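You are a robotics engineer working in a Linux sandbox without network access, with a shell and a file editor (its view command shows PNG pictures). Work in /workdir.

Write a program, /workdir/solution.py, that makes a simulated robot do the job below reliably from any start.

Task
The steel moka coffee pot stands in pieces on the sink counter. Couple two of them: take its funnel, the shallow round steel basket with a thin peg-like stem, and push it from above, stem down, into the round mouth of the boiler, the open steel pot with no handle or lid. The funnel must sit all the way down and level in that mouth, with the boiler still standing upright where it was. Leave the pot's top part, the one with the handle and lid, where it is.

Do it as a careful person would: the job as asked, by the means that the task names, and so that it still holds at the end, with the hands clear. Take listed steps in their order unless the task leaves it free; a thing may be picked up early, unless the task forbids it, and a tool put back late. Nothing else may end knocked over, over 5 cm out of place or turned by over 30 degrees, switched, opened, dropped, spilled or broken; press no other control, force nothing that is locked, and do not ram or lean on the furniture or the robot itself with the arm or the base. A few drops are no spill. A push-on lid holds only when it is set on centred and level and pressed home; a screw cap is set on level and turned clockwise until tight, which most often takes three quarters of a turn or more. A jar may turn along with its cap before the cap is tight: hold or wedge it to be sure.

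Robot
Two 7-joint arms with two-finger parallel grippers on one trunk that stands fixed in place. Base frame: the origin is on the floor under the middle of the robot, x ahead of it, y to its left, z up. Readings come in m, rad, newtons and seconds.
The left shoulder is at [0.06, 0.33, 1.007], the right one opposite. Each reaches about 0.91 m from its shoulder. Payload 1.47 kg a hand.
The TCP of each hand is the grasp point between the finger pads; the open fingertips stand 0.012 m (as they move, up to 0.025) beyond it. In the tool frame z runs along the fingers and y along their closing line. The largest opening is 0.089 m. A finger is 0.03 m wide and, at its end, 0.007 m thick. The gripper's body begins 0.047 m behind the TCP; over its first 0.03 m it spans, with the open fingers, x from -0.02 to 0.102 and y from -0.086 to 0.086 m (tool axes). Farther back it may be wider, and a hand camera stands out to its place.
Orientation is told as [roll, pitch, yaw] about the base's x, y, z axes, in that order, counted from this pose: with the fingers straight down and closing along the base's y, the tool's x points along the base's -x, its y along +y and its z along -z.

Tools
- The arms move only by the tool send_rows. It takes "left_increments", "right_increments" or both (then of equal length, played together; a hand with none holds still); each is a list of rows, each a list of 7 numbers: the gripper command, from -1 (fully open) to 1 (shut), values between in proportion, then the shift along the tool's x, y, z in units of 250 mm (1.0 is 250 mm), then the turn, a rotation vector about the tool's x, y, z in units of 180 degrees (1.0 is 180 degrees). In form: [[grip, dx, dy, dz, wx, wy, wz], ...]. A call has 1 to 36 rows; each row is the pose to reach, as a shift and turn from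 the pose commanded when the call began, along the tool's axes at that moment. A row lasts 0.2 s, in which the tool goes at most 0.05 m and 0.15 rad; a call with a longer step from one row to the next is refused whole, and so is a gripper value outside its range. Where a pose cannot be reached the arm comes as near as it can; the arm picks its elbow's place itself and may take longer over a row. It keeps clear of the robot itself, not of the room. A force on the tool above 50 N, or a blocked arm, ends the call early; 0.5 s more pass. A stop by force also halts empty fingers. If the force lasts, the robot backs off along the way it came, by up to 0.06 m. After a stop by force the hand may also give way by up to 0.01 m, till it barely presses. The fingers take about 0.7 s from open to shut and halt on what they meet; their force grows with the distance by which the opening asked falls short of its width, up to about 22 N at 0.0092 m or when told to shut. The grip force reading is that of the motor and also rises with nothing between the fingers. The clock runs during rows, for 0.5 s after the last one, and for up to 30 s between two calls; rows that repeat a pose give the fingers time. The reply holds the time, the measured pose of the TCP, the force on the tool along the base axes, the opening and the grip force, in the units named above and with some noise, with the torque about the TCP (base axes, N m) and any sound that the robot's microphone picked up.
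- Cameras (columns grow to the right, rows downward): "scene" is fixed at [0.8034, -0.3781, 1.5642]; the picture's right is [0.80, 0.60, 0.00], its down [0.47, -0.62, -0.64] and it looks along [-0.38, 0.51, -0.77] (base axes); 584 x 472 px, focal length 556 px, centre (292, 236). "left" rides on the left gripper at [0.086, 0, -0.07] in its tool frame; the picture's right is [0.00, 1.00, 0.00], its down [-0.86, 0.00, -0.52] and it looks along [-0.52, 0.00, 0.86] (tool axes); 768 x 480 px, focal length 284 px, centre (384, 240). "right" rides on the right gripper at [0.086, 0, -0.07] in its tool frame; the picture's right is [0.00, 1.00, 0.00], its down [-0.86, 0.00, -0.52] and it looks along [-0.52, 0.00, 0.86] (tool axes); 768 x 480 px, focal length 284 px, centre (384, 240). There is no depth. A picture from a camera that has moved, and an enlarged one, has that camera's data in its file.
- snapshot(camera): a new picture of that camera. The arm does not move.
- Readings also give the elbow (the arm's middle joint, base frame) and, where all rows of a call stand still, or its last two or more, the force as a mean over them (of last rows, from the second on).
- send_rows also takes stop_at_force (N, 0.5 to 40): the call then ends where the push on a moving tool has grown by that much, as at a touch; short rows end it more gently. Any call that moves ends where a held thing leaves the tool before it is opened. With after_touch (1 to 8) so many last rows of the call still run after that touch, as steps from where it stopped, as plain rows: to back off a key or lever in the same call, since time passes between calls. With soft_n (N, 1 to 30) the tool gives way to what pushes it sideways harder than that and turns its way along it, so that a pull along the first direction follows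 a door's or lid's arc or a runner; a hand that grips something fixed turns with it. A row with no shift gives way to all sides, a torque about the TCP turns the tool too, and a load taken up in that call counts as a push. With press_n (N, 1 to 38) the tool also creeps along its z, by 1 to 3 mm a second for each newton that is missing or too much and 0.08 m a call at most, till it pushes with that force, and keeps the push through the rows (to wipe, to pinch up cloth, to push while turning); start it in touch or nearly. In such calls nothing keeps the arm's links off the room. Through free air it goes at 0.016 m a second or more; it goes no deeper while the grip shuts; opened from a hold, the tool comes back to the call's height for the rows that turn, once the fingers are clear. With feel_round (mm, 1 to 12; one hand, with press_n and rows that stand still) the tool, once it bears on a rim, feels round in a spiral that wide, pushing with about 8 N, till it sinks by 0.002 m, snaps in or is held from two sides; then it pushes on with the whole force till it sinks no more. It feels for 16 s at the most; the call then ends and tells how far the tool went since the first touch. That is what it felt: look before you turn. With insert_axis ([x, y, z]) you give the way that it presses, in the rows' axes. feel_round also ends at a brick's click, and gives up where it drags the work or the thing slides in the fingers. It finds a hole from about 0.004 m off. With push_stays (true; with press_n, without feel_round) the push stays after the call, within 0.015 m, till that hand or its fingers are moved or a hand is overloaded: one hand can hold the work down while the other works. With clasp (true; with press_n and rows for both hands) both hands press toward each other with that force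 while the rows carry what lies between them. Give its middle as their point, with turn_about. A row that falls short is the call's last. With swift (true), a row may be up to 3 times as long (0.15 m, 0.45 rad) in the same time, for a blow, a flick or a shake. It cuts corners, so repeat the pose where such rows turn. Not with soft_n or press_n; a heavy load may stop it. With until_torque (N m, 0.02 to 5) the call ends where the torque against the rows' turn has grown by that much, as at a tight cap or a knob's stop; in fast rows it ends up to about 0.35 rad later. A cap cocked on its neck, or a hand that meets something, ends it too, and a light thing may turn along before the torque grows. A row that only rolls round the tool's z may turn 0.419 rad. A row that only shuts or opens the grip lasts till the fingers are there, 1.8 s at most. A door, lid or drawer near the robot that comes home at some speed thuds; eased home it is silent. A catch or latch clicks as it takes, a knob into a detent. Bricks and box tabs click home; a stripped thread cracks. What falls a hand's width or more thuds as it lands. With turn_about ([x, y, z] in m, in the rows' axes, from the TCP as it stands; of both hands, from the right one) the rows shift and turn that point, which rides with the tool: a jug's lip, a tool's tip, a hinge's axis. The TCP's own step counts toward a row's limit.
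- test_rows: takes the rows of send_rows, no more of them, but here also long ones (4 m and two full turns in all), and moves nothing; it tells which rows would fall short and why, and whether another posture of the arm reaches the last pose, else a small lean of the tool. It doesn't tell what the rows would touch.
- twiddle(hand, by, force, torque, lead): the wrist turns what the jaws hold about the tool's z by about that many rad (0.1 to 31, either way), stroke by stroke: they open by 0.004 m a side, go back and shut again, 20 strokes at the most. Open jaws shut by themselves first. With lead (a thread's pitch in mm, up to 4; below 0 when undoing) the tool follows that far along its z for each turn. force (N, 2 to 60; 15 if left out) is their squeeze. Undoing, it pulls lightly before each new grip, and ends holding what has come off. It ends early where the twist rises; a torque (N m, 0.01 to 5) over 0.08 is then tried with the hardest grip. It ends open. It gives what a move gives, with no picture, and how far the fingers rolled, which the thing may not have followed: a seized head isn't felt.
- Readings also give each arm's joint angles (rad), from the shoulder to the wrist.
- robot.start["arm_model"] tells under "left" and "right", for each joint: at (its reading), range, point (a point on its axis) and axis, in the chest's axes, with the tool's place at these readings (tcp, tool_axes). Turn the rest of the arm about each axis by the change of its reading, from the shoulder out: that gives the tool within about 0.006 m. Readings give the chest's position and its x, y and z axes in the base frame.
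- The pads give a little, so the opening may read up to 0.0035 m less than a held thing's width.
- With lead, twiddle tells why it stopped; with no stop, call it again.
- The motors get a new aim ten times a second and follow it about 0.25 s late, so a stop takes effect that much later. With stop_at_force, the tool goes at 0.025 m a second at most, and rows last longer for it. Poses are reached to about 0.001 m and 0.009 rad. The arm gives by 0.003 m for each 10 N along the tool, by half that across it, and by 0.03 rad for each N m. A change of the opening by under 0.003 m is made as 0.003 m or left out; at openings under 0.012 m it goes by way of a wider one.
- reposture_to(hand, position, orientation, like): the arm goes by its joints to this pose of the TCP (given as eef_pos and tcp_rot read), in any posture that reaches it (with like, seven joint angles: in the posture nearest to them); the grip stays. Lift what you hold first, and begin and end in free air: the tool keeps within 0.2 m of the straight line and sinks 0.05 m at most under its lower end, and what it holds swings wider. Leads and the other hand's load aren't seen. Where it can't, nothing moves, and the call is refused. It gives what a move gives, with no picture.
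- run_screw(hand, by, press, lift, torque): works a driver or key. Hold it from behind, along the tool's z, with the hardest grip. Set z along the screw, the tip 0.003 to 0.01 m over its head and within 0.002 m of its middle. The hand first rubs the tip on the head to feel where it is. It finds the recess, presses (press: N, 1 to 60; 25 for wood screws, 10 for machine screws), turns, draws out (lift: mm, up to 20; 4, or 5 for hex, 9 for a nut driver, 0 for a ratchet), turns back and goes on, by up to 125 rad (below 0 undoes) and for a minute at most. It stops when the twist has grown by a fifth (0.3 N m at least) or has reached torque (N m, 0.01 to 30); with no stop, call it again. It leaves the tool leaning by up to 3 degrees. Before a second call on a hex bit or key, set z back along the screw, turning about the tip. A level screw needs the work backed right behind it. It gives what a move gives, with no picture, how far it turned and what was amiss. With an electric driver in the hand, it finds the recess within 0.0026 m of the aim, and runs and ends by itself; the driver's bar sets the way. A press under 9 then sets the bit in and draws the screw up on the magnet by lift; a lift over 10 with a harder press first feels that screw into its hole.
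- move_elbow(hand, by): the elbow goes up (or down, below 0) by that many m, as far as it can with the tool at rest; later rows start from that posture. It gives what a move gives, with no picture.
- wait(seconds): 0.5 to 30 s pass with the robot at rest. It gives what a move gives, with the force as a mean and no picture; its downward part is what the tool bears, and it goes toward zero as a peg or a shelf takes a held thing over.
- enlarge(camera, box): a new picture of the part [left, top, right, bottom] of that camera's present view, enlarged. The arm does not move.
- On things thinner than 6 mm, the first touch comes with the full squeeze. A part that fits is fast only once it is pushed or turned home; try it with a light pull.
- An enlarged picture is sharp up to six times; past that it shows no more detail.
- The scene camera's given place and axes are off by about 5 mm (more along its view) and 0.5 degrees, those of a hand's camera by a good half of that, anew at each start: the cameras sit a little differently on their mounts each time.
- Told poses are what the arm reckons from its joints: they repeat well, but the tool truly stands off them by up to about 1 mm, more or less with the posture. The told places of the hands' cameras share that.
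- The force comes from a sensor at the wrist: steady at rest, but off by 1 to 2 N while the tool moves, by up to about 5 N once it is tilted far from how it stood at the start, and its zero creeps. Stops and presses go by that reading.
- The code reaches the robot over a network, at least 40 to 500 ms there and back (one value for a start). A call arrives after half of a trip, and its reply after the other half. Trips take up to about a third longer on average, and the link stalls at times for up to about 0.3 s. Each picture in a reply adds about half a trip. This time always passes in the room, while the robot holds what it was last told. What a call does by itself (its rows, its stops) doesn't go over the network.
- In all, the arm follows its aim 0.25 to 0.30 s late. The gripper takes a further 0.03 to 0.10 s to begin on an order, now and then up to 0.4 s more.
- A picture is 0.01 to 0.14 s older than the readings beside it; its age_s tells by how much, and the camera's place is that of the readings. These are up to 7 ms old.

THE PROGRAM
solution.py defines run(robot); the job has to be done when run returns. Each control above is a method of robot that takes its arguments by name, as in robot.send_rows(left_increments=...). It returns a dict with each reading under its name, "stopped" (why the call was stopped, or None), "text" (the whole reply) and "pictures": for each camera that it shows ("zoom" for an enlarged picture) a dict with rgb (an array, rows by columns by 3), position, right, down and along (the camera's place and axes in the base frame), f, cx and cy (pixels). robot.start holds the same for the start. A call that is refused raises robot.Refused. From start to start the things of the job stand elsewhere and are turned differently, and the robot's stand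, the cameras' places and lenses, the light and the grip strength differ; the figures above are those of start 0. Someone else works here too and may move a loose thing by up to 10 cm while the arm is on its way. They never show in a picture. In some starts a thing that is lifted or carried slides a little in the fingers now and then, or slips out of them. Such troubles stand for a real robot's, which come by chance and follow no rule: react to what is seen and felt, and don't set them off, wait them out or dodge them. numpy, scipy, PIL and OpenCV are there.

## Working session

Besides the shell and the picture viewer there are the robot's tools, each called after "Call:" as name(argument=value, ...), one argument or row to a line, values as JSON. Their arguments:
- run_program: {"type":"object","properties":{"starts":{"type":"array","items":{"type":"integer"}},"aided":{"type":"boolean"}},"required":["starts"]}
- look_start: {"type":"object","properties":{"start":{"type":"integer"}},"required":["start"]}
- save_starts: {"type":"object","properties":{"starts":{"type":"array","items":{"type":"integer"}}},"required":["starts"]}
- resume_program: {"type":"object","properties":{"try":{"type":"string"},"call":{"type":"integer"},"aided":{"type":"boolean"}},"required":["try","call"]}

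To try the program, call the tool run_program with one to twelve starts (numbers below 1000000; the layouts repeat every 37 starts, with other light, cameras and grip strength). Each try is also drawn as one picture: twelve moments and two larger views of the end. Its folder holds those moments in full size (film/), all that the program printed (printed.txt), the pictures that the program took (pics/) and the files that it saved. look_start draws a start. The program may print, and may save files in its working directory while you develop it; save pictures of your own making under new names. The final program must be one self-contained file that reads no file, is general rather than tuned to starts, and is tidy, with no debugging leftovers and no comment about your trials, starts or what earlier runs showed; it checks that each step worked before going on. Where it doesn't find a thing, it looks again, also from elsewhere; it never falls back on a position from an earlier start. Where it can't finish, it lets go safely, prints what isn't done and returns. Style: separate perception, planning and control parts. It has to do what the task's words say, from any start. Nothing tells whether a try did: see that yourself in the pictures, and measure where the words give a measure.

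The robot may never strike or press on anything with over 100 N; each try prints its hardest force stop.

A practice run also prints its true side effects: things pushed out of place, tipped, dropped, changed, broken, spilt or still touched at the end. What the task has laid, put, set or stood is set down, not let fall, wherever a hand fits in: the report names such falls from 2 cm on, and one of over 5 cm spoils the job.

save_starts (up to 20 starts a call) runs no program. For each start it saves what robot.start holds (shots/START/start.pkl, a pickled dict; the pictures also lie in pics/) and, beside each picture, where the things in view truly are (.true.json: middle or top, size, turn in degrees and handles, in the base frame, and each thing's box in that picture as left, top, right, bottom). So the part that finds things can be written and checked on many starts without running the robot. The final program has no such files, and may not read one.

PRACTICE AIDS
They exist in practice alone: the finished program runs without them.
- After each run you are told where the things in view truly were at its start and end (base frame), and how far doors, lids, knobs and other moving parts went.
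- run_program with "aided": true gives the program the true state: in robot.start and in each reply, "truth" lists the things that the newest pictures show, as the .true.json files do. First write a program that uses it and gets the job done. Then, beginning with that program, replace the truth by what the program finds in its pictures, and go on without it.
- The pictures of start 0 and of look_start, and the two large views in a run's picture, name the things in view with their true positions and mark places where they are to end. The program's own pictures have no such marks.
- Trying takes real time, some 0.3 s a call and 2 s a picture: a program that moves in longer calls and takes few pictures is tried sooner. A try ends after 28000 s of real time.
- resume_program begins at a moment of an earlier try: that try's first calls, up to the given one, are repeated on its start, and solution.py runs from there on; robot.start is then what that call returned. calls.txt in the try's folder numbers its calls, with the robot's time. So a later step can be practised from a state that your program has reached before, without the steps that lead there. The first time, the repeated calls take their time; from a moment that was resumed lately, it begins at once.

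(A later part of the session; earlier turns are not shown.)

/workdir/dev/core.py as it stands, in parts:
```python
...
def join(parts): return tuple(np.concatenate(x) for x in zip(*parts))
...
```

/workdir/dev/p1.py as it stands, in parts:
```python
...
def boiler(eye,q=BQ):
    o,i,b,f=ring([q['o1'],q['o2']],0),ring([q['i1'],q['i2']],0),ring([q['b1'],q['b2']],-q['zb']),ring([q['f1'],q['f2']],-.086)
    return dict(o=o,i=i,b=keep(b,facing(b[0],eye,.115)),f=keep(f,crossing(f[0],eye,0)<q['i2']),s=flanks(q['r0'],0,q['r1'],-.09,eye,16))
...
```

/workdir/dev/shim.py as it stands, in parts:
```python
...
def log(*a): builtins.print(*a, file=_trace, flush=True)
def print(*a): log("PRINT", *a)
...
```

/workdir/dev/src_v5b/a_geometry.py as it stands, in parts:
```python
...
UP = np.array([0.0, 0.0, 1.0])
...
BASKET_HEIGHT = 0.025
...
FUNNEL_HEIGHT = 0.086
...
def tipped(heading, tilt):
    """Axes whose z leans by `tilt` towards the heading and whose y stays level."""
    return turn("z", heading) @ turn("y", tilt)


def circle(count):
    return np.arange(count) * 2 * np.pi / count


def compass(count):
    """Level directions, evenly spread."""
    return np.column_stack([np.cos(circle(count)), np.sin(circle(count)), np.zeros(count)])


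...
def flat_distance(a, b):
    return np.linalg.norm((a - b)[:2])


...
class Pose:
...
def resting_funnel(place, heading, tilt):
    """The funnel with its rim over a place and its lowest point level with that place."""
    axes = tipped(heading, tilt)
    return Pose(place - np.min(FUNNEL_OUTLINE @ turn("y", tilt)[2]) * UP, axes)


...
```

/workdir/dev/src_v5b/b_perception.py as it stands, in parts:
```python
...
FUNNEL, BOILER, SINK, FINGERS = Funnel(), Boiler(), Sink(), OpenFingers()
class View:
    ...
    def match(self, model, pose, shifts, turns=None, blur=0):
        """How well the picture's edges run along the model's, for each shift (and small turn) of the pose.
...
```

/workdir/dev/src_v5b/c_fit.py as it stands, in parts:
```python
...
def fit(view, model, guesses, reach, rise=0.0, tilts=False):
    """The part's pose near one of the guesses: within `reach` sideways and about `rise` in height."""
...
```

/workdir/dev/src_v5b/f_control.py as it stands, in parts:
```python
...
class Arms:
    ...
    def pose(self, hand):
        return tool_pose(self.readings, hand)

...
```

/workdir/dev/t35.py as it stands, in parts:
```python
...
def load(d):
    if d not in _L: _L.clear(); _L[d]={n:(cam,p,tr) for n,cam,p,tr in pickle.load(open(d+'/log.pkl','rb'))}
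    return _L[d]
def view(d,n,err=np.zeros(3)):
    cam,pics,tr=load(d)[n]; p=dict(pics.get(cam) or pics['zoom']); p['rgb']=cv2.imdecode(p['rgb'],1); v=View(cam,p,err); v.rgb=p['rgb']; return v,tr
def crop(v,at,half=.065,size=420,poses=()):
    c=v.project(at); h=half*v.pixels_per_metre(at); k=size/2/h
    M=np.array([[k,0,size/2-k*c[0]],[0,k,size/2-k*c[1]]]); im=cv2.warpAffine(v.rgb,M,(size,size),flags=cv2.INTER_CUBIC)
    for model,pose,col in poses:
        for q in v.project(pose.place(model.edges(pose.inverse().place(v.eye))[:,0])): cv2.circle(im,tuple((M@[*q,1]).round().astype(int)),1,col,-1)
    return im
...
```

```bash
cd /workdir && cat src/b_perception.py src/c_fit.py src/d_eyes.py
```

```text
# ----------------------------------------------------------------------------------------------------
# Perception: wire models of the parts, matched against the edges in the pictures
# ----------------------------------------------------------------------------------------------------
# A wire is an array of rows [point, tangent]: places on an edge, and the way the edge runs there.

def segment(start, end, count):
    start, end = np.array(start, float), np.array(end, float)
    points = start + np.outer((np.arange(count) + 0.5) / count, end - start)
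    return np.stack([points, np.tile(unit(end - start), (count, 1))], axis=1)


def polygon(corners):
    return np.concatenate([segment(a, b, 3) for a, b in zip(corners, np.roll(corners, -1, axis=0))])


def ring(radii, height):
    """A level polygon of twenty corners, which take the given radii in turn."""
    return polygon(compass(20) * np.resize(radii, (20, 1)) + height * UP)


def flanks(top, bottom, eye, count):
    """The two outlines, seen from the eye, of a cone between two (radius, height) pairs."""
    slope = (bottom[0] - top[0]) / (top[1] - bottom[1])
    cosine = (top[0] - slope * (eye[2] - top[1])) / (np.hypot(eye[0], eye[1]) + 1e-9)
    if abs(cosine) >= 1:
        return np.zeros((0, 2, 3))
    angles = np.arctan2(eye[1], eye[0]) + np.arccos(cosine) * np.array([-1, 1])
    return np.concatenate([segment(*([r * np.cos(a), r * np.sin(a), z] for r, z in (top, bottom)), count)
                           for a in angles])


def sight_radius(wire, eye, height):
    """How far from the axis the lines of sight to the wire cross the given height."""
    points = wire[:, 0]
    share = (height - points[:, 2:]) / (eye[2] - points[:, 2:] + 1e-9)
    return np.linalg.norm((points + share * (eye - points))[:, :2], axis=1)


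def faces_eye(wire, eye):
    points = wire[:, 0, :2]
    return np.sum(points * (eye[:2] - points), axis=1) > 0


class Funnel:
    name = "funnel"
    period = np.pi / 10
    outer, inner = ring(FUNNEL_RADIUS, 0), ring(FUNNEL_BORE, 0)
    floor, bottom = ring(FUNNEL_BORE, -BASKET_DEPTH), ring(FUNNEL_RADIUS, -BASKET_HEIGHT)

    def edges(self, eye):
        above, below = eye[2] > 0, eye[2] < -BASKET_HEIGHT
        stem = flanks((STEM_RADIUS, -BASKET_HEIGHT), (STEM_RADIUS, -FUNNEL_HEIGHT), eye, 14)
        wires = [self.outer[above | faces_eye(self.outer, eye)],
                 self.bottom[below | faces_eye(self.bottom, eye)],
                 flanks((FUNNEL_RADIUS, 0), (FUNNEL_RADIUS, -BASKET_HEIGHT), eye, 6),
                 stem[below | (sight_radius(stem, eye, -BASKET_HEIGHT) > FUNNEL_RADIUS)]]
        if above:
            wires += [self.inner, self.floor[sight_radius(self.floor, eye, 0) < FUNNEL_BORE]]
        return np.concatenate(wires)


class Boiler:
    name = "boiler"
    period = np.pi / 5
    outer, inner = ring([0.0445, 0.0419], 0), ring([0.0415, 0.039], 0)

    def edges(self, eye):
        wires = [self.outer, self.inner]
        if np.hypot(eye[0], eye[1]) > 0.15:
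            wires.append(flanks((0.0425, 0), (BOILER_RADIUS, -BOILER_HEIGHT), eye, 10))
        return np.concatenate(wires)


class Sink:
    outline = polygon(compass(40) / sink_radius(compass(40))[:, None])

    def edges(self, eye):
        return self.outline


class OpenFingers:
    """The fingers in the tool's frame, as the hand's own camera sees them."""

    def edges(self, eye):
        wires = []
        for side in (-1, 1):
            pad, groove, back = side * np.array([0.0444, 0.0467, 0.0516])
            wires += [segment([0.0111, pad, 0.0102], [-0.0114, pad, 0.0102], 14),
                      segment([-0.0144, pad, 0.0072], [-0.0144, pad, -0.0237], 22),
                      segment([0.0156, back, 0.0072], [0.0156, back, -0.025], 22),
                      segment([0.0156, groove, 0.0072], [0.0156, groove, -0.025], 14),
                      segment([0.0156, groove + side * 0.001, -0.028], [0.0156, back - side * 0.0005, -0.028], 8)]
        return np.concatenate(wires)


FUNNEL, BOILER, SINK, FINGERS = Funnel(), Boiler(), Sink(), OpenFingers()


class View:
    """One picture with the geometry of its camera."""

    def __init__(self, camera, picture, mount_error):
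        self.camera = camera
        u, _, vt = np.linalg.svd(np.array([picture["right"], picture["down"], picture["along"]], float))
        self.axes = u @ vt
        self.eye = np.array(picture["position"], float) + mount_error @ self.axes
        self.focal = picture["f"]
        self.matrix = np.array([[self.focal, 0, picture["cx"] - 0.5],
                                [0, self.focal, picture["cy"] - 0.5], [0, 0, 1]]) @ self.axes
        self.size = np.array(picture["rgb"].shape[1::-1])
        self.fields = {0: self.edge_field(picture["rgb"])}

    @staticmethod
    def edge_field(rgb):
        """The gradient with its angle doubled: light and dark edges count alike, and speckle cancels."""
        smooth = cv2.GaussianBlur(16 * np.sqrt(rgb.astype(np.float32)), (0, 0), 0.7)
        gx, gy = cv2.Sobel(smooth, -1, 1, 0, scale=1 / 8), cv2.Sobel(smooth, -1, 0, 1, scale=1 / 8)
        xx, yy, xy = (gx * gx).mean(axis=2), (gy * gy).mean(axis=2), (gx * gy).mean(axis=2)
        contrast = (xx + yy + cv2.GaussianBlur(xx + yy, (0, 0), 2.5)) / 2 + 4
        return np.dstack([(xx - yy) / contrast, 2 * xy / contrast])

    def field(self, blur):
        if blur not in self.fields:
            self.fields[blur] = cv2.GaussianBlur(self.fields[0], (0, 0), blur)
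        return self.fields[blur]

    def project(self, points):
        rays = (points - self.eye) @ self.matrix.T
        return rays[..., :2] / np.maximum(rays[..., 2:], 1e-3)

    def pixels_per_metre(self, point):
        return self.focal / max((point - self.eye) @ self.axes[2], 1e-3)

    def blur(self, point, length):
        """A length at this point in pixels, rounded to halves."""
        return round(2 * length * self.pixels_per_metre(point)) / 2

    def shows(self, point, margin=0):
        pixel = self.project(point)
        return bool(np.all(pixel > margin) and np.all(pixel < self.size - margin))

    def match(self, model, pose, shifts, turns=None, blur=0):
        """How well the picture's edges run along the model's, for each shift (and small turn) of the pose.

        All directions count about alike, so that one long straight edge cannot pass for a part.
        """
        points, tangents = (model.edges(pose.inverse().place(self.eye)) @ pose.axes.T).transpose(1, 0, 2)
        run = unit(self.project(pose.at + points + 1e-4 * tangents) - self.project(pose.at + points) + 1e-9)
        wanted = np.column_stack([run[:, 1] ** 2 - run[:, 0] ** 2, -2 * run[:, 0] * run[:, 1]])
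        rarity = 1 / np.square(1 + wanted @ wanted.T).sum(axis=1, keepdims=True)
        wanted = (wanted * rarity / rarity.sum()).astype(np.float32)
        if turns is not None:
            points = points @ Rotation.from_rotvec(turns).as_matrix().transpose(0, 2, 1)
        offsets = (points @ self.matrix.T).astype(np.float32)
        origins = ((pose.at + shifts - self.eye) @ self.matrix.T).astype(np.float32)
        u, v, depth = (origins[:, None, i] + offsets[..., i] for i in range(3))
        depth = np.maximum(depth, 1e-3)
        found = cv2.remap(self.field(blur), u / depth, v / depth, cv2.INTER_LINEAR)
        return found.reshape(len(shifts), -1) @ wanted.ravel()


def grid(*ranges):
    return np.stack(np.meshgrid(*ranges, indexing="ij"), axis=-1).reshape(-1, len(ranges))


def maximise(score, spread, rounds=8, samples=200):
    """Cross-entropy search round zero for the best argument of a vectorised function."""
    random = np.random.default_rng(0)
    mean, covariance = np.zeros(len(spread)), np.diag(np.square(spread))
    for _ in range(rounds):
        trials = random.multivariate_normal(mean, covariance, samples)
        trials[0] = mean
        best = trials[np.argsort(-score(trials))[:samples // 10]]
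        mean, covariance = best.mean(axis=0), 0.7 * np.cov(best.T) + 0.3 * covariance
    return mean


def mount_error(readings, hand):
    """How far a hand's camera sits from its told place, in its own axes, judged by the open fingers."""
    view, tool = View(hand, readings["pictures"][hand], np.zeros(3)), tool_pose(readings, hand)
    shifts = grid(*[np.linspace(-0.009, 0.009, 19)] * 3)
    seen = tool.shifted(shifts[view.match(FINGERS, tool, shifts, blur=1.5).argmax()])
    seen = seen.shifted(maximise(lambda trials: view.match(FINGERS, seen, trials), [0.0007] * 3))
    return view.axes @ (tool.at - seen.at)


@dataclass
class Sighting:
    pose: Pose
    score: float


def best_of(sightings, count):
    return sorted(sightings, key=lambda sighting: -sighting.score)[:count]


def sweep(view, model, guess, reach):
    """The best place for the guess within `reach` of it, sideways."""
    steps = np.arange(-reach, reach + 1e-6, 0.001)
    shifts = grid(steps, steps, [0.0])
    scores = view.match(model, guess, shifts, blur=view.blur(guess.at, 0.0006))
    return Sighting(guess.shifted(shifts[scores.argmax()]), scores.max())


def polish(views, model, pose, grain, rises, tilts):
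    """Improves a pose that is off by about `grain`; its height and tilt change only where allowed."""
    shift = grain * np.array([1, 1, 1.5 * rises])
    rotation = grain * 30 * np.array([[tilts], [tilts], [1]]) * pose.axes.T

    def score(trials):
        shifts, turns = trials[:, :3] * shift, trials[:, 3:] @ rotation
        matches = [view.match(model, pose, shifts, turns, view.blur(pose.at, grain / 2)) for view in views]
        return np.mean(matches, axis=0)

    change = maximise(score, np.ones(6))
    better = Pose(pose.at + change[:3] * shift, Rotation.from_rotvec(change[3:] @ rotation).as_matrix() @ pose.axes)
    return Sighting(better, float(score(change[None])[0]))


def fit(view, model, guesses, reach, rise=0.0, tilts=False):
    """The part's pose near one of the guesses: within `reach` sideways and about `rise` in height."""
    heights = np.linspace(-rise, rise, 2 * round(rise / 0.004) + 1)
    starts = []
    for guess in guesses:
        sight = unit(view.eye - guess.at)
        upward = sight / sight[2] if sight[2] > 0.3 else UP
        sightings = [sweep(view, model, guess.spun(spin).shifted(height * upward), reach)
                     for height in heights for spin in np.arange(4) / 4 * model.period]
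        starts += best_of(sightings, max(8 // len(guesses), 2))
    for grain, count in ((0.0012, len(starts)), (0.0007, 6), (0.0004, 2)):
        starts = [polish([view], model, start.pose, grain, rise > 0, tilts) for start in best_of(starts, count)]
    return best_of(starts, 1)[0]


CLEAR_SCORE, SURE_SCORE, FAIR_SCORE = 0.6, 0.5, 0.4
WORKSPACE = ((0.2, -0.6), (1.1, 0.7))
UPRIGHT_FUNNEL = [resting_funnel(COUNTER_HEIGHT * UP, 0, 0)]
UPRIGHT_BOILER = [Pose((COUNTER_HEIGHT + BOILER_HEIGHT) * UP, turn("z", share * BOILER.period))
                  for share in np.arange(3) / 3]


def score_map(view, model, rest, xs, ys, tile=32):
    """The match of a resting pose at each place of a grid, allowing for the camera's error."""
    scores = np.zeros((len(xs), len(ys)), np.float32)
    for i in range(0, len(xs), tile):
        for j in range(0, len(ys), tile):
            places = grid(xs[i:i + tile], ys[j:j + tile], [0.0])
            middle = places.mean(axis=0)
            if view.shows(rest.at + middle, margin=-40):
                patch = scores[i:i + tile, j:j + tile]
                patch[:] = view.match(model, rest.shifted(middle), places - middle, blur=1).reshape(patch.shape)
    return ndimage.maximum_filter(scores, 5 if view.camera in HANDS else 9)


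def likely_poses(views, model, rests, corners, count):
    """The resting poses between two corners that the views support best together, each at a place of its own."""
    xs, ys = (np.arange(corners[0][i], corners[1][i], 0.003) for i in range(2))
    totals = np.array([sum(score_map(view, model, rest, xs, ys) for view in views) for rest in rests])
    poses = []
    for _ in range(count):
        peak = np.argwhere(totals == totals.max())
        which, (i, j) = peak[0, 0], np.round(np.median(peak[:, 1:], axis=0)).astype(int)
        poses.append(rests[which].shifted(np.array([xs[i], ys[j], 0])))
        totals[:, max(i - 8, 0):i + 9, max(j - 8, 0):j + 9] = 0
    return poses


def find_sink(views):
    """The middle of the sink at the height of the counter, or None."""
    guess = likely_poses(views, SINK, [Pose(COUNTER_HEIGHT * UP, np.eye(3))], WORKSPACE, count=1)[0]
    nearest = min(views, key=lambda view: np.linalg.norm(view.eye - guess.at))
    seen = sweep(nearest, SINK, guess, 0.012)
    return seen.pose.at if seen.score > SURE_SCORE else None


def fit_fallen_funnel(views, corners):
    """The funnel, standing or lying on the level area between two corners, as one camera saw it from several places."""
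    ways = [(0, 0), (0, np.pi)] + [(heading, tilt) for heading in circle(36) for tilt in (LYING_TILT, BALANCED_TILT)]
    rests = [resting_funnel(corners[0][2] * UP, *way) for way in ways]
    poses = [pose for rest in rests for pose in likely_poses(views, FUNNEL, [rest], corners, count=2)]
    for grain, count in ((0.003, 40), (0.0015, 12), (0.0007, 1)):
        sightings = best_of([polish(views, FUNNEL, pose, grain, True, True) for pose in poses], count)
        poses = [seen.pose for seen in sightings]
    return sightings[0]


class Eyes:
    """Takes the pictures and finds the parts in them."""

    def __init__(self, robot):
        self.robot = robot
        self.errors = {hand: mount_error(robot.start, hand) for hand in HANDS} | {"scene": np.zeros(3)}

    def look(self, camera):
        return View(camera, self.robot.snapshot(camera=camera)["pictures"][camera], self.errors[camera])

    def close_up(self, view, point):
        """The view itself if the point is near, else an enlargement round that point."""
        scale = view.pixels_per_metre(point)
        if scale > 1500:
            return view
        half = 0.08 * scale * np.array([[-1], [1]])
        box = np.clip(view.project(point) + half, 0, view.size).astype(int).ravel().tolist()
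        picture = self.robot.enlarge(camera=view.camera, box=box)["pictures"]["zoom"]
        return View(view.camera, picture, self.errors[view.camera])

    def track(self, view, model, guesses, reach, rise=0.0, tilts=False):
        """Fits a part near the guesses in a camera's present view."""
        if not view.shows(guesses[0].at, margin=5):
            return Sighting(guesses[0], 0.0)
        return fit(self.close_up(view, guesses[0].at), model, guesses, reach, rise, tilts)

    def search(self, views, model, rests):
        """Where on the counter the part stands, or None. The hands' cameras are the more exact ones."""
        for guess in likely_poses(views, model, rests, WORKSPACE, count=4):
            sightings = {view.camera: self.track(view, model, [guess], 0.02, 0.004) for view in views}
            sure = {camera: seen for camera, seen in sightings.items() if seen.score > SURE_SCORE}
            if sure:
                return best_of([seen for camera, seen in sure.items() if camera in HANDS] or sure.values(), 1)[0].pose
        return None


class Watch:
    """Tells from cameras that stand still whether the boiler stays in its place while the hand hides it."""

    def __init__(self, eyes, cameras, boiler):
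        self.eyes = eyes
        sightings = {camera: eyes.track(eyes.look(camera), BOILER, [boiler], 0.02, 0.008) for camera in cameras}
        self.first = {camera: seen for camera, seen in sightings.items() if seen.score > FAIR_SCORE}

    def sees_no_change(self):
        for camera, first in self.first.items():
            seen = self.eyes.track(self.eyes.look(camera), BOILER, [first.pose], 0.012)
            if seen.score > 0.3 * first.score and flat_distance(seen.pose.at, first.pose.at) < 0.002:
                return True
        return not self.first
```

```bash
cd /workdir && cat src/e_planning.py src/f_control.py
```

```text
# ----------------------------------------------------------------------------------------------------
# Planning: hand poses from part poses
# ----------------------------------------------------------------------------------------------------

SHOULDERS = {hand: np.array([0.06, 0.33 * SIDE[hand], 1.007]) for hand in HANDS}
CARRY_HEIGHT = 0.12
BEST_LEAN, MOST_LEAN = np.radians(35), np.radians(66)

# Places of the left hand as (x, y, z, heading, lean); the right hand takes their mirror image.
LOOKOUTS = [(0.42, 0.25, 1.18, -0.3, 0.87), (0.5, 0.38, 1.2, -0.5, 0.7), (0.36, 0.17, 1.22, 0.3, 0.7)]
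# Shifts that give each new search for a fallen funnel other views than the one before.
SIDESTEPS = [(0, 0, 0), (0.02, 0.05, 0), (-0.02, -0.05, 0), (0.03, -0.02, 0.01)]

# The fingers' lowest corner in the tool's frame, when they hold the basket and when they are shut.
PAD_CORNER, SHUT_FINGERTIP = np.array([[-0.015, 0, 0.018], [-0.015, 0, 0.0245]])
# The open hand as balls (x, y, z, radius) in the tool's frame: fingertips, fingers, links, camera, palm and wrist.
HAND_BALLS = np.array([(x, y, 0.017, 0.006) for x in (-0.011, 0.011) for y in (-0.048, 0.048)]
                      + [(0, y, -0.03, 0.022) for y in (-0.052, 0.052)]
                      + [(0, y, -0.064, 0.028) for y in (-0.066, 0.066)]
                      + [(0.086, 0, -0.066, 0.036), (0, 0, -0.095, 0.054), (0, 0, -0.128, 0.06),
                         (0, 0, -0.17, 0.06), (0, 0, -0.25, 0.07)])


def tool_axes(heading, lean):
    """The fingers point down, leaning towards the heading, with the camera on that side."""
    return tipped(heading, -lean) @ np.diag([1.0, -1.0, -1.0])


def lookout(hand, place):
    x, y, z, heading, lean = place
    return Pose(np.array([x, SIDE[hand] * y, z]), tool_axes(SIDE[hand] * heading, lean))


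def way_to_lookout(hand, tool, wrist_angle, place):
    """A path that rolls the wrist through the middle of its range, not against its stops."""
    end = lookout(hand, place)
    return [tool.shifted((end.at - tool.at) / 2).spun(SIDE[hand] * wrist_angle / 2), end]


def watch_post(hand, boiler):
    """Where the free hand is out of the way and has the boiler in view."""
    at = np.array([0.36, SIDE[hand] * 0.5, 1.2])
    return Pose(at, tool_axes(np.clip(bearing(at, boiler.at), -0.8, 0.8), 0.95))


def nearer_hand(point):
    return min(HANDS, key=lambda hand: flat_distance(SHOULDERS[hand], point))


def spare_reach(hand, tool):
    """How much farther the arm could stretch at this pose."""
    wrist = tool.at - 0.247 * tool.z - SHOULDERS[hand]
    along = wrist @ tool.z
    return 0.649 - np.hypot(along, np.linalg.norm(wrist - along * tool.z) - 0.076)


def route(hand, path, step):
    """Poses along a path, drawn towards the shoulder wherever a turn on the way would stretch the arm too far."""
    poses = [tool.shifted(max(0.01 - spare_reach(hand, tool), 0) * unit((SHOULDERS[hand] - tool.at) * (1 - UP)))
             for tool in steps_along(path, step)]
    return list(steps_along([path[0], *poses], step))


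def above(hand, point, height, least_lean=BEST_LEAN):
    """The tool over a point with its camera looking down, or leaning as much farther as its reach asks for."""
    heading = bearing(SHOULDERS[hand], point)
    tools = [Pose(point + height * UP, tool_axes(heading, lean)) for lean in np.arange(least_lean, 1.3, 0.05)]
    return next((tool for tool in tools if spare_reach(hand, tool) > 0.02), tools[-1])


def righting_stroke(hand, boiler, funnel):
    """Two poses of the shut fingers, dipped into a leaning funnel: in its middle, and out at its high side.

    The stroke lays the basket flat against the boiler's wall, which draws the foot under it.
    """
    way = unit((UP - funnel.z) * (1 - UP))
    tool = above(hand, boiler.at + 0.02 * way, 0.02, least_lean=0.1)
    tool = tool.spun((np.arctan2(*(way @ tool.axes)[1::-1]) + np.pi / 4) % (np.pi / 2) - np.pi / 4)
    tips = tool.place(grid([-0.015, 0.015], [-0.007, 0.007], SHUT_FINGERTIP[2:]))
    start = tool.shifted(boiler.at - [*tips.mean(axis=0)[:2], tips[:, 2].max() + 0.005])
    corners = (tips - tips.mean(axis=0)) * (1 - UP)
    length = np.min(np.sqrt(0.038 ** 2 - np.cross(corners, way)[:, 2] ** 2) - corners @ way)
    return start, start.shifted(length * way)


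def backed_off(tool, distance):
    """The tool drawn back from a grasp, as nearly upward as it can without brushing what is between its jaws."""
    closing = tool.axes[:, 1]
    return tool.shifted(distance * unit(UP - closing[2] * closing))


def lifted(tool):
    """The pose over this one from which the hand can travel with the funnel."""
    rise = np.clip(COUNTER_HEIGHT + BOILER_HEIGHT + CARRY_HEIGHT - tool.at[2], 0, CARRY_HEIGHT)
    tool = backed_off(tool, rise)
    return tool.at_height(max(tool.at[2], COUNTER_HEIGHT + 0.13))


def holding(held, funnel):
    """The tool's pose that brings the held funnel to the given pose, with the jaws closing along that pose's y."""
    ahead = unit(np.cross(held.z, [0.0, 1.0, 0.0]))
    axes = funnel.axes @ np.array([ahead, np.cross(held.z, ahead), held.z])
    return Pose(funnel.at - axes @ held.at, axes)


def following(tool, expected, seen):
    """The tool's pose that is to the funnel as seen what `tool` is to the funnel as expected."""
    rotation = swing(expected.z, seen.z)
    return Pose(seen.at + rotation @ (tool.at - expected.at), rotation @ tool.axes)


def slid_poses(held):
    """Where the funnel may be in the fingers after a slide along its axis or a swing between the pads."""
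    return [Pose(turn("y", angle) @ (held.at - slide * held.z), turn("y", angle) @ held.axes)
            for slide in (0, 0.01, 0.02) for angle in (0, -0.15, 0.15)]


def poses_in_boiler(boiler):
    """How the funnel may stand in the boiler: upright, or leaning on its wall."""
    leans = [tipped(heading, tilt) for heading in circle(8) for tilt in (0.16, 0.32)]
    return [boiler] + [Pose(boiler.at + BASKET_HEIGHT * (axes[:, 2] - UP), axes) for axes in leans]


class Room:
    """The free space over the counter and in the sink. Lengths are counted from the middle of the sink's edge."""

    WALL = 0.245
    SINK_LIP, SINK_ROUNDING = 0.006, 0.07
    # Upright cylinders (x, y, radius, bottom, top) round the tap, the kettle, the pot's top and the sponge.
    KEEP_OUT = [(0.195, 0.017, 0.045, 0.17, 0.41), (0.115, 0.025, 0.05, 0.32, 0.41),
                (0.14, -0.52, 0.085, 0, 0.05), (0.14, -0.52, 0.076, 0, 0.13), (0.14, -0.52, 0.066, 0, 0.24),
                (0.129, -0.458, 0.024, 0.15, 0.22), (0.155, -0.605, 0.035, 0, 0.22),
                (0.015, -0.742, 0.07, 0, 0.16), (-0.163, -0.821, 0.05, 0, 0.035)]
    # Where a fallen funnel may lie: the hand that looks, its lean, the places it looks from, and two corners.
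    LANDING_AREAS = [("left", 0.85, [(-0.16, -0.44, 0.27), (-0.1, -0.3, 0.27), (-0.16, -0.16, 0.25)],
                      [(-0.215, -0.58, 0), (0.24, 0.22, 0)]),
                     ("left", BEST_LEAN, [(-0.06, -0.09, 0.13), (-0.15, 0, 0.15), (-0.07, 0.08, 0.13)],
                      [(-0.14, -0.14, -SINK_DEPTH), (0.14, 0.14, -SINK_DEPTH)]),
                     ("right", 0.7, [(-0.2, -0.75, 0.27), (-0.14, -0.62, 0.28), (-0.2, -0.5, 0.27)],
                      [(-0.215, -0.9, 0), (0.1, -0.48, 0)])]
    FREE_SPOTS = [(-0.06, -0.29, 0), (0.03, -0.29, 0), (-0.06, -0.37, 0), (-0.06, -0.45, 0), (-0.06, -0.53, 0)]

    def __init__(self, sink, boiler):
        self.sink, self.boiler = sink, boiler

    def gaps(self, points):
        """How far each point is from the nearest obstacle."""
        x, y, z = (points - self.sink).T
        inset = (1 - sink_radius(points - self.sink)) * SINK_HALF_SIZE.mean() - self.SINK_LIP
        bowl = self.SINK_ROUNDING - np.hypot(np.maximum(self.SINK_ROUNDING - inset, 0),
                                             np.maximum(self.SINK_ROUNDING - SINK_DEPTH - z, 0))
        gaps = [np.where(z > 0, np.hypot(z, np.maximum(inset, 0)), bowl), self.WALL - x]
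        boiler = (*(self.boiler.at - self.sink)[:2], BOILER_RADIUS, 0, BOILER_HEIGHT)
        for middle_x, middle_y, radius, bottom, top in self.KEEP_OUT + [boiler]:
            gaps.append(np.max([np.hypot(x - middle_x, y - middle_y) - radius, bottom - z, z - top], axis=0))
        return np.min(gaps, axis=0)

    def allows(self, hand, *path, slack=0.0):
        """Whether the arm reaches these poses, with the hand's balls nowhere deeper than `slack` in an obstacle."""
        return (all(spare_reach(hand, tool) > 0.015 for tool in path)
                and all(np.all(self.gaps(tool.place(HAND_BALLS[:, :3])) > HAND_BALLS[:, 3] - slack)
                        for tool in chain(path, steps_along(path, 0.03))))

    def rests(self):
        """Ways for the funnel to lie on the counter, clear of the boiler, as (spot, heading of its mouth)."""
        headings = np.pi + np.array([-0.5, 0.5, -1, 1, 0, -1.5, 1.5, -2.3, 2.3, np.pi])
        for spot, heading in product(self.sink + self.FREE_SPOTS, headings):
            outline = resting_funnel(spot, heading, LYING_TILT).place(FUNNEL_OUTLINE)
            if all(flat_distance(point, self.boiler.at) > BOILER_RADIUS + 0.06 for point in outline):
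                yield spot, heading

    def landing_areas(self, aside):
        """For each area the hand, its poses for the pictures (moved aside as asked) and the two corners."""
        for hand, lean, points, corners in self.LANDING_AREAS:
            tools = [Pose(point + aside, tool_axes(0, lean)) for point in self.sink + points]
            yield hand, tools, self.sink + corners


@dataclass
class Grasp:
    """A way to hold the funnel: its pose in the tool's frame, and the width between the jaws."""
    held: Pose
    width: float
    suits_boiler: bool
    cost: float


def entering_grasps():
    """Grasps across the rim from the funnel's open side, the only ones that let it enter the boiler.

    The pads' lowest corners lie just behind the funnel's axis, so that it leaves them without a swing.
    """
    for lean in np.arange(np.radians(25), MOST_LEAN, np.radians(5)):
        axes = tool_axes(0, lean)
        tool = Pose(np.array([-0.0025 - axes[0] @ PAD_CORNER, 0, 0.001]), axes)
        yield Grasp(tool.inverse(), 2 * FUNNEL_BORE, True, abs(lean - BEST_LEAN))


def other_grasps():
    """Grasps of the basket, the stem or the basket's two faces, by which the funnel can be laid down another way."""
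    basket, stem = 2 * FUNNEL_BORE, 2 * STEM_RADIUS
    for depth, shortfall, width in ((0.012, 0, basket), (0.026, 0, basket), (0.058, 0.01, stem)):
        for lean in np.radians(np.arange(-175, 181, 5)):
            axes = tool_axes(0, lean)
            held = Pose(-depth * UP - shortfall * axes[:, 2], axes).inverse()
            x, _, z = held.place(FUNNEL_OUTLINE).T
            meets_palm = np.any((z < -0.042) & (x > -0.025))
            if not meets_palm:
                yield Grasp(held, width, False, 10 + 5 * depth)
    for roll in (-np.pi / 2, np.pi / 2):
        pinch = Pose(np.array([-FUNNEL_BORE, 0, -BASKET_HEIGHT / 2]), tool_axes(0, np.pi / 2)).spun(roll)
        yield Grasp(pinch.inverse(), BASKET_HEIGHT, False, 20)


def hand_poses(hand, funnel, helds):
    """For each hold, (cost, pose) of the hand on all sides of the funnel's axis where its fingers point downward."""
    easy = above(hand, funnel.at, 0)
    level = Pose(funnel.at, tipped(bearing(np.zeros(3), funnel.z), funnel.tilt))
    sides = [level.spun(angle) for angle in circle(24)]
    for held in helds:
        tools = (side @ held.inverse() for side in sides)
        yield [(2 * abs(tool.axes[2, 1]) + 0.4 * tool.angle_to(easy), tool) for tool in tools
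               if -tool.z[2] > np.cos(MOST_LEAN) and abs(tool.axes[2, 1]) < 0.5]


def ranked_picks(room, funnel, grasps, tried):
    """All (hand, grasp, pose of the tool) that come at the funnel from above: the easy and untried ones first."""
    def repeats(tool):
        return sum(flat_distance(tool.at, old.at) < 0.02 and tool.angle_to(old) < 0.3 for old in tried)

    picks = []
    for hand in HANDS:
        distance = max(flat_distance(SHOULDERS[hand], point) for point in (funnel.at, room.boiler.at))
        for grasp, poses in zip(grasps, hand_poses(hand, funnel, [grasp.held for grasp in grasps])):
            picks += [(cost + grasp.cost + 2 * distance + 6 * repeats(tool), hand, grasp, tool) for cost, tool in poses]
    return [pick[1:] for pick in sorted(picks, key=lambda pick: pick[0])]


@dataclass
class Way:
    """Where a hand goes with the funnel: it first looks from `start`, and `seat` is None if it only lays it down."""
    start: Pose
    path: list
    seat: Pose | None = None


@dataclass
class Plan:
    """A hand takes the funnel at the pose `pick`, and brings it along a way. `path` is the whole round."""
    hand: str
    grasp: Grasp
    pick: Pose
    way: Way
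    path: list


class Planner:
    """Chooses grasps and ways for one place of the boiler."""

    def __init__(self, room):
        self.room = room
        self.grasps = [*entering_grasps(), *other_grasps()]

    def ways_in(self, hand, held):
        """Ways into the boiler's mouth, one for each side from which the hand can bring the funnel there."""
        mouth = self.room.boiler.at
        for offset in (0, -0.5, 0.5, -1, 1):
            seat = Pose(mouth, turn("z", bearing(SHOULDERS[hand], mouth) + SIDE[hand] * offset))
            high, low, end = (holding(held, seat.shifted(height * UP)) for height in (CARRY_HEIGHT, 0.035, 0.02))
            if self.room.allows(hand, high, low):
                yield Way(above(hand, mouth, CARRY_HEIGHT), [high, end], seat)

    @cached_property
    def rests(self):
        """The room's rests, first those that leave a wide choice of grasps for the way in."""
        grasps = list(entering_grasps())

        def choices(rest):
            return len(list(islice(self.plans(resting_funnel(*rest, LYING_TILT), grasps=grasps, slacks=[0]), 36)))

        return sorted(self.room.rests(), key=choices, reverse=True)

    def ways_down(self, hand, held):
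        """Ways to lay the held funnel on the counter for a new grasp."""
        for (spot, heading), tilt in product(self.rests, LYING_TILT + np.array([0, 0.35, 0.7])):
            poses = next(hand_poses(hand, resting_funnel(spot, heading, tilt), [held]))
            for _, tool in sorted(poses, key=lambda pose: pose[0]):
                if self.room.allows(hand, tool, lifted(tool)):
                    start = above(hand, spot, 0.2)
                    yield Way(start, [start, lifted(tool), tool])
                    break

    def plans(self, funnel, tried=(), grasps=None, slacks=(0, 0.008)):
        """The ways to move the funnel on, the best first. Tight ones, where the hand has to feel its way, come last."""
        room = self.room
        for slack, (hand, grasp, pick) in product(slacks, ranked_picks(room, funnel, grasps or self.grasps, tried)):
            retreat = [pick, backed_off(pick, CARRY_HEIGHT), lifted(pick)]
            if room.allows(hand, *retreat, slack=slack):
                ways = self.ways_in if grasp.suits_boiler else self.ways_down
                for way in islice(ways(hand, grasp.held), 3):
                    if room.allows(hand, way.start, retreat[-1], *way.path[:-1]):
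                        yield Plan(hand, grasp, pick, way, [way.start, *retreat[:0:-1], *retreat, *way.path])


# ----------------------------------------------------------------------------------------------------
# Control: rows for the arms
# ----------------------------------------------------------------------------------------------------

OPEN, SHUT = -1.0, 1.0
MOST_ROWS = 36


class Setback(Exception):
    """A step did not work; the job may go on after a new look."""


class Arms:
    """Moves the hands and keeps their newest readings."""

    def __init__(self, robot):
        self.robot = robot
        self.readings = dict(robot.start)
        self.grips = dict.fromkeys(HANDS, OPEN)

    def pose(self, hand):
        return tool_pose(self.readings, hand)

    def width(self, hand):
        return self.readings[hand + "_gripper_width"]

    def wrist_angle(self, hand):
        return self.readings[hand + "_joint angles"][6]

    def holds_something(self, hand):
        """Lets fingers that are told to shut come to rest, and tells whether something is between them."""
        if self.grips[hand] == OPEN:
            return False
        self.grip(hand, SHUT)
        return self.width(hand) > 0.005

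    def rows(self, tracks, first=0):
        """One call's rows for lists of poses, from the given row on; a hand stays where its list ends."""
        numbers = range(first, min(first + MOST_ROWS, max(map(len, tracks.values()))))
        rows = {}
        for hand, track in tracks.items():
            steps = [self.pose(hand).inverse() @ track[min(number, len(track) - 1)] for number in numbers]
            rows[hand + "_increments"] = [[self.grips[hand], *(step.at / 0.25).tolist(),
                                           *(Rotation.from_matrix(step.axes).as_rotvec() / np.pi).tolist()]
                                          for step in steps]
        return rows

    def can_follow(self, paths):
        return "fall short" not in self.robot.test_rows(**self.rows(paths))["text"]

    def send(self, paths, step=0.04, **options):
        """Leads each hand through its list of poses. Returns why the move was stopped, or None."""
        tracks = {hand: route(hand, [self.pose(hand), *path], step) for hand, path in paths.items()}
        for first in range(0, max(map(len, tracks.values())), MOST_ROWS):
            self.readings.update(self.robot.send_rows(**self.rows(tracks, first), **options))
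            if self.readings["stopped"] or "out of reach" in self.readings["text"]:
                break
        return self.readings["stopped"]

    def move_both(self, paths, step=0.04):
        stopped = self.send(paths, step)
        if stopped:
            raise Setback(f"a move was stopped: {stopped}")
        for hand, path in paths.items():
            self.check_arrival(hand, path[-1])

    def check_arrival(self, hand, aim):
        if np.linalg.norm(self.pose(hand).at - aim.at) > 0.008 or self.pose(hand).angle_to(aim) > 0.1:
            raise Setback(f"the {hand} hand fell short of its aim")

    def move(self, hand, *path, step=0.04):
        self.move_both({hand: path}, step)

    def creep(self, hand, *path):
        """Moves slowly, and stops at anything in the way. Tells whether the way was free."""
        return not self.send({hand: path}, 0.005, stop_at_force=4)

    def touch(self, hand, depth, force):
        """Lowers the hand by `depth` at most, until it pushes with `force`. Tells whether it was stopped."""
        return bool(self.send({hand: [self.pose(hand).shifted(-depth * UP)]}, 0.002, stop_at_force=force))

    def grip(self, hand, command):
        self.grips[hand] = command
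        self.send({hand: [self.pose(hand)]})
```

```bash
cd /workdir && cat dev/t41.py; echo ------; cat dev/t42.py; echo ------; cat dev/t35.py; echo -----; cat dev/x14.py; echo -----; cat dev/x16.py; echo -----; cat dev/shim.py; ls runs | tail -20
```

```text
# funnel fits in the boiler: empty vs. filled, level guess vs. leaning guesses
exec(open('dev/t35.py').read().split("if __name__")[0])
from multiprocessing import Pool
def one(d):
    out=[]
    try: L=open(d+'/trace.txt').read().split('\n')
    except: return out
    for l in L:
        g=re.match(r'\s+(\d+) see (left|right) boiler ([\d.]+) \[(.*?)\] tilt .* err \[(.*)\]',l)
        if g and int(g[1]) in load(d):
            v,tr=view(d,int(g[1])); at=np.array(g[4].split(),float)
            if np.linalg.norm(v.eye-at)>.27 or 'f' not in tr: continue
            b=fit(v,BOILER,[Pose(at,np.eye(3))],.012,.004)
            inside=np.linalg.norm(np.array(tr['f']['centre'])-tr['p']['centre'])<.03
            t=time.time(); a=fit(v,FUNNEL,[b.pose],.006,0,True); t1=time.time(); c=fit(v,FUNNEL,poses_in_boiler(b.pose),.006,0,True); t2=time.time()
            out.append((d,int(g[1]),inside,np.linalg.norm(v.eye-at),b.score,tr['f']['tilt'],a.score,np.degrees(a.pose.tilt),c.score,np.degrees(c.pose.tilt),flat_distance(c.pose.at,b.pose.at)*1e3,t2-t1))
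    return out
if __name__=='__main__':
    ds=sorted(x[:-8] for x in glob.glob('runs/0[23]*/log.pkl'))
    with Pool() as p: r=sum(p.map(one,ds,1),[])
    pickle.dump(r,open('dev/inb.pkl','wb'))
    A=np.array([x[2:] for x in r],float); print('cols: in dist bscore truetilt | level score tilt | all score tilt off time')
    for k in (0,1): print(k,(A[:,0]==k).sum()); print(np.percentile(A[A[:,0]==k],[0,5,50,95,100],axis=0).round(2))
    for x in r:
        if x[2] and (x[5]>4 or abs(x[9]-x[5])>2.5): print(x[0],x[1],np.round(x[3:],2))
------
exec(open('dev/t35.py').read().rsplit("if __name__",1)[0])
ims=[]
for s in range(1020,1028):
    d=f'runs/045_start{s}'; L=open(d+'/trace.txt').read().split('INJECTED')[1].split('\n')
    for l in L:
        g=re.match(r'\s+(\d+) see (left|right) funnel ([\d.]+)',l)
        if g: break
    v,tr=view(d,int(g[1])); print(s,l.strip()[:110]); ims.append(crop(v,np.array(tr['p']['centre'])+.045*UP,size=330))
cv2.imwrite('dev/o.png',np.vstack([np.hstack(ims[:4]),np.hstack(ims[4:])])[:,:,::-1])
------
import sys,time,pickle,glob,re; sys.path.insert(0,'dev')
exec(''.join(open(f).read() for f in sorted(glob.glob('src/[a-e]_*.py'))))
np.set_printoptions(suppress=True, precision=4, linewidth=200)
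_L={}
def load(d):
    if d not in _L: _L.clear(); _L[d]={n:(cam,p,tr) for n,cam,p,tr in pickle.load(open(d+'/log.pkl','rb'))}
    return _L[d]
def view(d,n,err=np.zeros(3)):
    cam,pics,tr=load(d)[n]; p=dict(pics.get(cam) or pics['zoom']); p['rgb']=cv2.imdecode(p['rgb'],1); v=View(cam,p,err); v.rgb=p['rgb']; return v,tr
def crop(v,at,half=.065,size=420,poses=()):
    c=v.project(at); h=half*v.pixels_per_metre(at); k=size/2/h
    M=np.array([[k,0,size/2-k*c[0]],[0,k,size/2-k*c[1]]]); im=cv2.warpAffine(v.rgb,M,(size,size),flags=cv2.INTER_CUBIC)
    for model,pose,col in poses:
        for q in v.project(pose.place(model.edges(pose.inverse().place(v.eye))[:,0])): cv2.circle(im,tuple((M@[*q,1]).round().astype(int)),1,col,-1)
    return im
if __name__=='__main__':
    ims=[]
    for d,n,at in (('runs/038_start188',205,[.664,-.031,1.013]),('runs/038_start188',207,[.616,-.172,1.084]),('runs/038_start188',211,[.616,-.172,.976]),('runs/038_start154',80,[.644,-.181,.94])):
        v,tr=view(d,n); ims.append(crop(v,np.array(at)))
    cv2.imwrite('dev/o.png',np.hstack(ims)[:,:,::-1])
-----

# resumed runs: take fresh pictures for the mount calibration, and treat the funnel as touched
_run0 = run
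_attempt = Job.attempt
def _att(self, untouched): return _attempt(self, False)
Job.attempt = _att
def run(robot):
    robot.start = dict(robot.start)
    robot.start["pictures"] = {h: robot.snapshot(camera=h)["pictures"][h] for h in HANDS}
    _run0(robot)
-----

SAVE = True
_insert = Job.insert
def _drop(self, axes, watch):
    Job.insert = _insert
    arms = self.arms; s = arms.robot.start
    rng = np.random.default_rng(int(abs(s["left_eef_pos"][0] * 1e4 + s["right_eef_pos"][2] * 1e6)))
    self.check_hold(); seat = Pose(self.room.boiler.at, axes)
    arms.move(self.hand, holding(self.held, seat.shifted(CARRY_HEIGHT * UP)))
    h = rng.uniform(.06, .12); off = rng.normal(0, .009, 3) * [1, 1, 0]; R = Rotation.from_rotvec(rng.normal(0, .1, 3)).as_matrix()
    log('DROP', h, off, np.degrees(angle_between(R[:, 2], UP)))
    arms.send({self.hand: [holding(self.held, Pose(seat.at + off + h * UP, R @ axes))]})
    arms.grip(self.hand, OPEN); arms.robot.wait(seconds=2)
    raise Setback("INJECTED DROP")
Job.insert = _drop
-----


# ---- dev shim ----
import pickle, builtins, traceback
np.set_printoptions(suppress=True, precision=4, linewidth=200)
_trace = open('trace.txt', 'w')
def log(*a): builtins.print(*a, file=_trace, flush=True)
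def print(*a): log("PRINT", *a)
TRUTH = {}; LOG = []; SAVE = globals().get('SAVE', False)
def _truth(r):
    for x in r.get('truth') or []:
        if 'centre' in x and x['name'] in ('moka funnel', 'moka pot'): TRUTH[x['name'][5]] = x
def _t(k):
    x = TRUTH.get(k)
    return f"{k}{x['centre']} t{x['tilt']}" if x else ''
class Spy:
    def __init__(s, robot): s.r = robot; s.start = robot.start; s.Refused = robot.Refused; s.n = 0; _truth(robot.start)
    def __getattr__(s, name):
        def call(**kw):
            r = getattr(s.r, name)(**kw); _truth(r); s.n += 1
            if name in ('send_rows', 'reposture_to'):
                for h in HANDS:
                    if h + '_increments' in kw or kw.get('hand') == h:
                        log(s.n, f"t={r['clock']:.1f}", h[0], len(kw.get(h + '_increments', [])), np.array(r[h + '_eef_pos']), 'F', r[h + '_force'], 'w', r[h + '_gripper_width'], r[h + '_gripper_force'], _t('f'), _t('p'), (r['stopped'] or '')[:90], 'REACH' if 'out of reach' in r['text'] else '', *[l for l in r['text'].split('\n') if 'sound' in l.lower()][:1])
            elif SAVE and r.get('pictures'):
                LOG.append((s.n, kw.get('camera'), {k: dict(p, rgb=cv2.imencode('.png', p['rgb'])[1]) for k, p in r['pictures'].items()}, dict(TRUTH)))
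            return r
        return call
_track = Eyes.track
def _tr(self, view, model, guesses, *a, **k):
    s = _track(self, view, model, guesses, *a, **k); camera = view.camera; x = TRUTH.get('f' if model is FUNNEL else 'p')
    e = ((s.pose.at - s.pose.z * (.043 if model is FUNNEL else .045) - x['centre']) * 1e3).round(1) if x else ''
    log('   ', self.robot.n, 'see', camera, model.name, round(s.score, 2), s.pose.at, 'tilt', round(np.degrees(angle_between(s.pose.z, UP)), 1), 'err', e)
    return s
Eyes.track = _tr
_fff = fit_fallen_funnel
def fit_fallen_funnel(views, corners):
    s = _fff(views, corners); log('FALLEN', round(s.score, 2), s.pose.at, 'tilt', round(np.degrees(s.pose.tilt)), 'err', int(1e3 * np.linalg.norm(s.pose.at - .043 * s.pose.z - TRUTH['f']['centre']))); return s
_choose = Job.start_plan
def _ch(self, funnel):
    n = self.arms.robot.n; P = _choose(self, funnel); h = P.grasp.held
    log('PLAN', P.hand, 'direct' if P.way.seat else 'regrasp', 'w', P.grasp.width, 'alpha', int(np.degrees(np.arctan2(h.z[0], -h.z[2]))), 'head', int(np.degrees(np.arctan2(P.pick.axes[0, 1], -P.pick.axes[1, 1]))), 'lean', int(np.degrees(np.arcsin(P.pick.axes[2, 0]))), 'slant', int(np.degrees(np.arcsin(P.pick.axes[2, 1]))), 'tests', self.arms.robot.n - n, 'at', (funnel.at - self.room.sink + [.643, .343, .85]).round(2), _t('f'))
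    return P
Job.start_plan = _ch
_run = run
def run(robot):
    try: _run(Spy(robot))
    except Exception: log(traceback.format_exc()); raise
    finally:
        log('END', _t('f'), _t('p'))
        if SAVE: pickle.dump(LOG, open('log.pkl', 'wb'))
042_start1068
043_start187
044_start1010
044_start1011
044_start1012
044_start1013
044_start1014
044_start1015
044_start1016
044_start1017
044_start1018
044_start1019
045_start1020
045_start1021
045_start1022
045_start1023
045_start1024
045_start1025
045_start1026
045_start1027
```

```bash
cd /workdir && cat > dev/t43.py <<'E'
exec(open('dev/t35.py').read().rsplit("if __name__",1)[0])
from multiprocessing import Pool
def guesses(boiler, spec):
    out=[boiler]
    floor=boiler.at-FUNNEL_HEIGHT*UP
    for t,n in spec:
        for h,way in zip(circle(n),compass(n)):
            out.append(resting_funnel(floor+BASKET_HEIGHT*np.sin(t)*way,h,t))
    return out
SPEC=[(.16,8),(.32,8),(.55,12),(.8,16)]
def one(s):
    d=f'runs/045_start{s}'; L=open(d+'/trace.txt').read().split('INJECTED')[1].split('\n'); out=[]
    for l in L:
        g=re.match(r'\s+(\d+) see (left|right) boiler ([\d.]+) \[(.*?)\] tilt .* err \[(.*)\]',l)
        if g and int(g[1]) in load(d):
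            v,tr=view(d,int(g[1])); at=np.array(g[4].split(),float)
            if np.linalg.norm(v.eye-at)>.27: continue
            b=fit(v,BOILER,[Pose(at,np.eye(3))],.012,.004)
            t=time.time(); c=fit(v,FUNNEL,guesses(b.pose,SPEC),.006,0.002,True); t=time.time()-t
            off=np.array(tr['f']['centre'])-tr['p']['centre']
            e=(c.pose.at-.043*c.pose.z-b.pose.at+.045*UP)-off
            out.append(f"{s} {g[1]} dist {np.linalg.norm(v.eye-at):.2f} true tilt {tr['f']['tilt']} off {(off*1e3).round(1)} | score {c.score:.2f} tilt {np.degrees(c.pose.tilt):.0f} rim {((c.pose.at-b.pose.at)*1e3).round(1)} basket {flat_distance(c.pose.at-BASKET_HEIGHT*c.pose.z,b.pose.at)*1e3:.1f} err {(e*1e3).round(1)} t {t:.1f}")
            if len(out)>=2: break
    return out
if __name__=='__main__':
    with Pool() as p:
        for r in p.map(one,range(1020,1028),1): print('\n'.join(r))
E
nproc; python dev/t43.py; python - <<'E'
import pickle
L=pickle.load(open('/workdir/runs/045_start1020/log.pkl','rb')); print(L[-1][3])
E
```

```text
2
1020 45 dist 0.23 true tilt 44 off [14.  2. -6.] | score 0.88 tilt 44 rim [-15.4  -3.2 -19.9] basket 1.6 err [-0.2  0.2  0.1] t 1.1
1020 67 dist 0.19 true tilt 44 off [14.  2. -6.] | score 0.85 tilt 43 rim [-15.3  -3.5 -21.6] basket 1.5 err [-0.4 -0.1 -2. ] t 1.1
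1021 44 dist 0.23 true tilt 16 off [-3.  5.  2.] | score 0.81 tilt 16 rim [-0.1 -6.3 -1.9] basket 2.1 err [-0.5 -0.2 -0.3] t 1.1
1021 48 dist 0.18 true tilt 16 off [-3.  5.  2.] | score 0.76 tilt 15 rim [-0.  -6.2 -1.4] basket 2.1 err [-0.6 -0.3  0.2] t 1.1
1022 45 dist 0.23 true tilt 45 off [-6. 13. -6.] | score 0.87 tilt 44 rim [  6.3 -14.4 -20.6] basket 1.8 err [-0.  -0.  -0.4] t 1.1
1022 74 dist 0.23 true tilt 45 off [-6. 13. -6.] | score 0.88 tilt 44 rim [  6.2 -14.4 -21. ] basket 1.8 err [-0.1 -0.  -0.8] t 1.2
1023 263 dist 0.23 true tilt 52 off [ 11.   5. -10.] | score 0.45 tilt 16 rim [6.6 3.  3.3] basket 6.4 err [-14.9   3.8  17. ] t 1.1
1023 291 dist 0.23 true tilt 52 off [ 11.   5. -10.] | score 0.43 tilt 11 rim [6.3 2.  4.2] basket 7.1 err [-9.4  4.  17.1] t 1.2
1024 45 dist 0.23 true tilt 51 off [11.  5. -9.] | score 0.83 tilt 52 rim [-19.9  -7.3 -27.9] basket 1.8 err [ 0.3  0.6 -0.7] t 1.1
1024 74 dist 0.23 true tilt 51 off [11.  5. -9.] | score 0.83 tilt 52 rim [-19.7  -7.3 -27.7] basket 1.6 err [ 0.4  0.6 -0.4] t 1.1
1025 45 dist 0.23 true tilt 51 off [-3. 12. -9.] | score 0.81 tilt 50 rim [  5.5 -20.2 -26.5] basket 1.7 err [-0.2 -0.3  0.2] t 1.2
1025 74 dist 0.23 true tilt 51 off [-3. 12. -9.] | score 0.79 tilt 50 rim [  5.5 -20.2 -26.8] basket 1.7 err [-0.3 -0.3 -0.2] t 1.1
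1026 45 dist 0.23 true tilt 52 off [-10.  -7. -10.] | score 0.74 tilt 51 rim [ 18.2  10.8 -27.4] basket 1.7 err [-0.3  0.1  0.7] t 1.1
1026 74 dist 0.23 true tilt 52 off [-10.  -7. -10.] | score 0.79 tilt 51 rim [ 18.1  10.7 -27.9] basket 1.6 err [-0.5  0.1  0.4] t 1.2
1027 45 dist 0.23 true tilt 51 off [  3. -12.  -9.] | score 0.90 tilt 51 rim [ -4.2  20.6 -26.4] basket 1.7 err [0.6 0.1 0.6] t 1.1
{'f': {'name': 'moka funnel', 'centre': [0.631, -0.214, 0.889], 'size': [0.072, 0.072, 0.086], 'yaw': -88.0, 'tilt': 44, 'foot_top_z': [0.828, 0.95]}, 'p': {'name': 'moka pot', 'centre': [0.617, -0.216, 0.895], 'size': [0.109, 0.109, 0.09], 'yaw': 21.0, 'tilt': 0, 'foot_top_z': [0.85, 0.94]}}
```

```bash
cd /workdir && cat > dev/t44.py <<'E'
exec(open('dev/t43.py').read().rsplit("if __name__",1)[0])
d='runs/045_start1023'
ims=[]
for n in (263,291):
    v,tr=view(d,n); b=fit(v,BOILER,[Pose(np.array(tr['p']['centre'])+.045*UP,np.eye(3))],.012,.004)
    off=np.array(tr['f']['centre'])-tr['p']['centre']
    ax=tipped(np.arctan2(-off[1],-off[0]),np.radians(52)); g=Pose(b.pose.at-.045*UP+off+.043*ax[:,2],ax)
    c=fit(v,FUNNEL,[g],.004,.002,True); print(c.score,np.degrees(c.pose.tilt),c.pose.at-b.pose.at, v.eye-b.pose.at)
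    ims+= [crop(v,b.pose.at,size=330),crop(v,b.pose.at,size=330,poses=[(FUNNEL,c.pose,(255,0,0))])]
    for spec in ([(.16,8),(.32,8),(.55,12),(.77,20),(.9,20)],[(.16,8),(.32,8),(.55,12),(.85,24)]):
        c=fit(v,FUNNEL,guesses(b.pose,spec),.006,.002,True); print('   ',c.score,np.degrees(c.pose.tilt))
cv2.imwrite('dev/o.png',np.hstack(ims)[:,:,::-1])
E
python dev/t44.py
```

```text
0.7595844864845276 51.79834417993519 [-0.02   -0.0066 -0.0271] [0.0303 0.0054 0.2244]
    0.7611117362976074 51.831694303725904
    0.7597696781158447 51.82836079160228
0.7638800144195557 51.86030466468326 [-0.02   -0.0065 -0.027 ] [0.0309 0.0087 0.2256]
    0.7633594870567322 51.84774831290369
    0.7612425088882446 51.82720653720428
```

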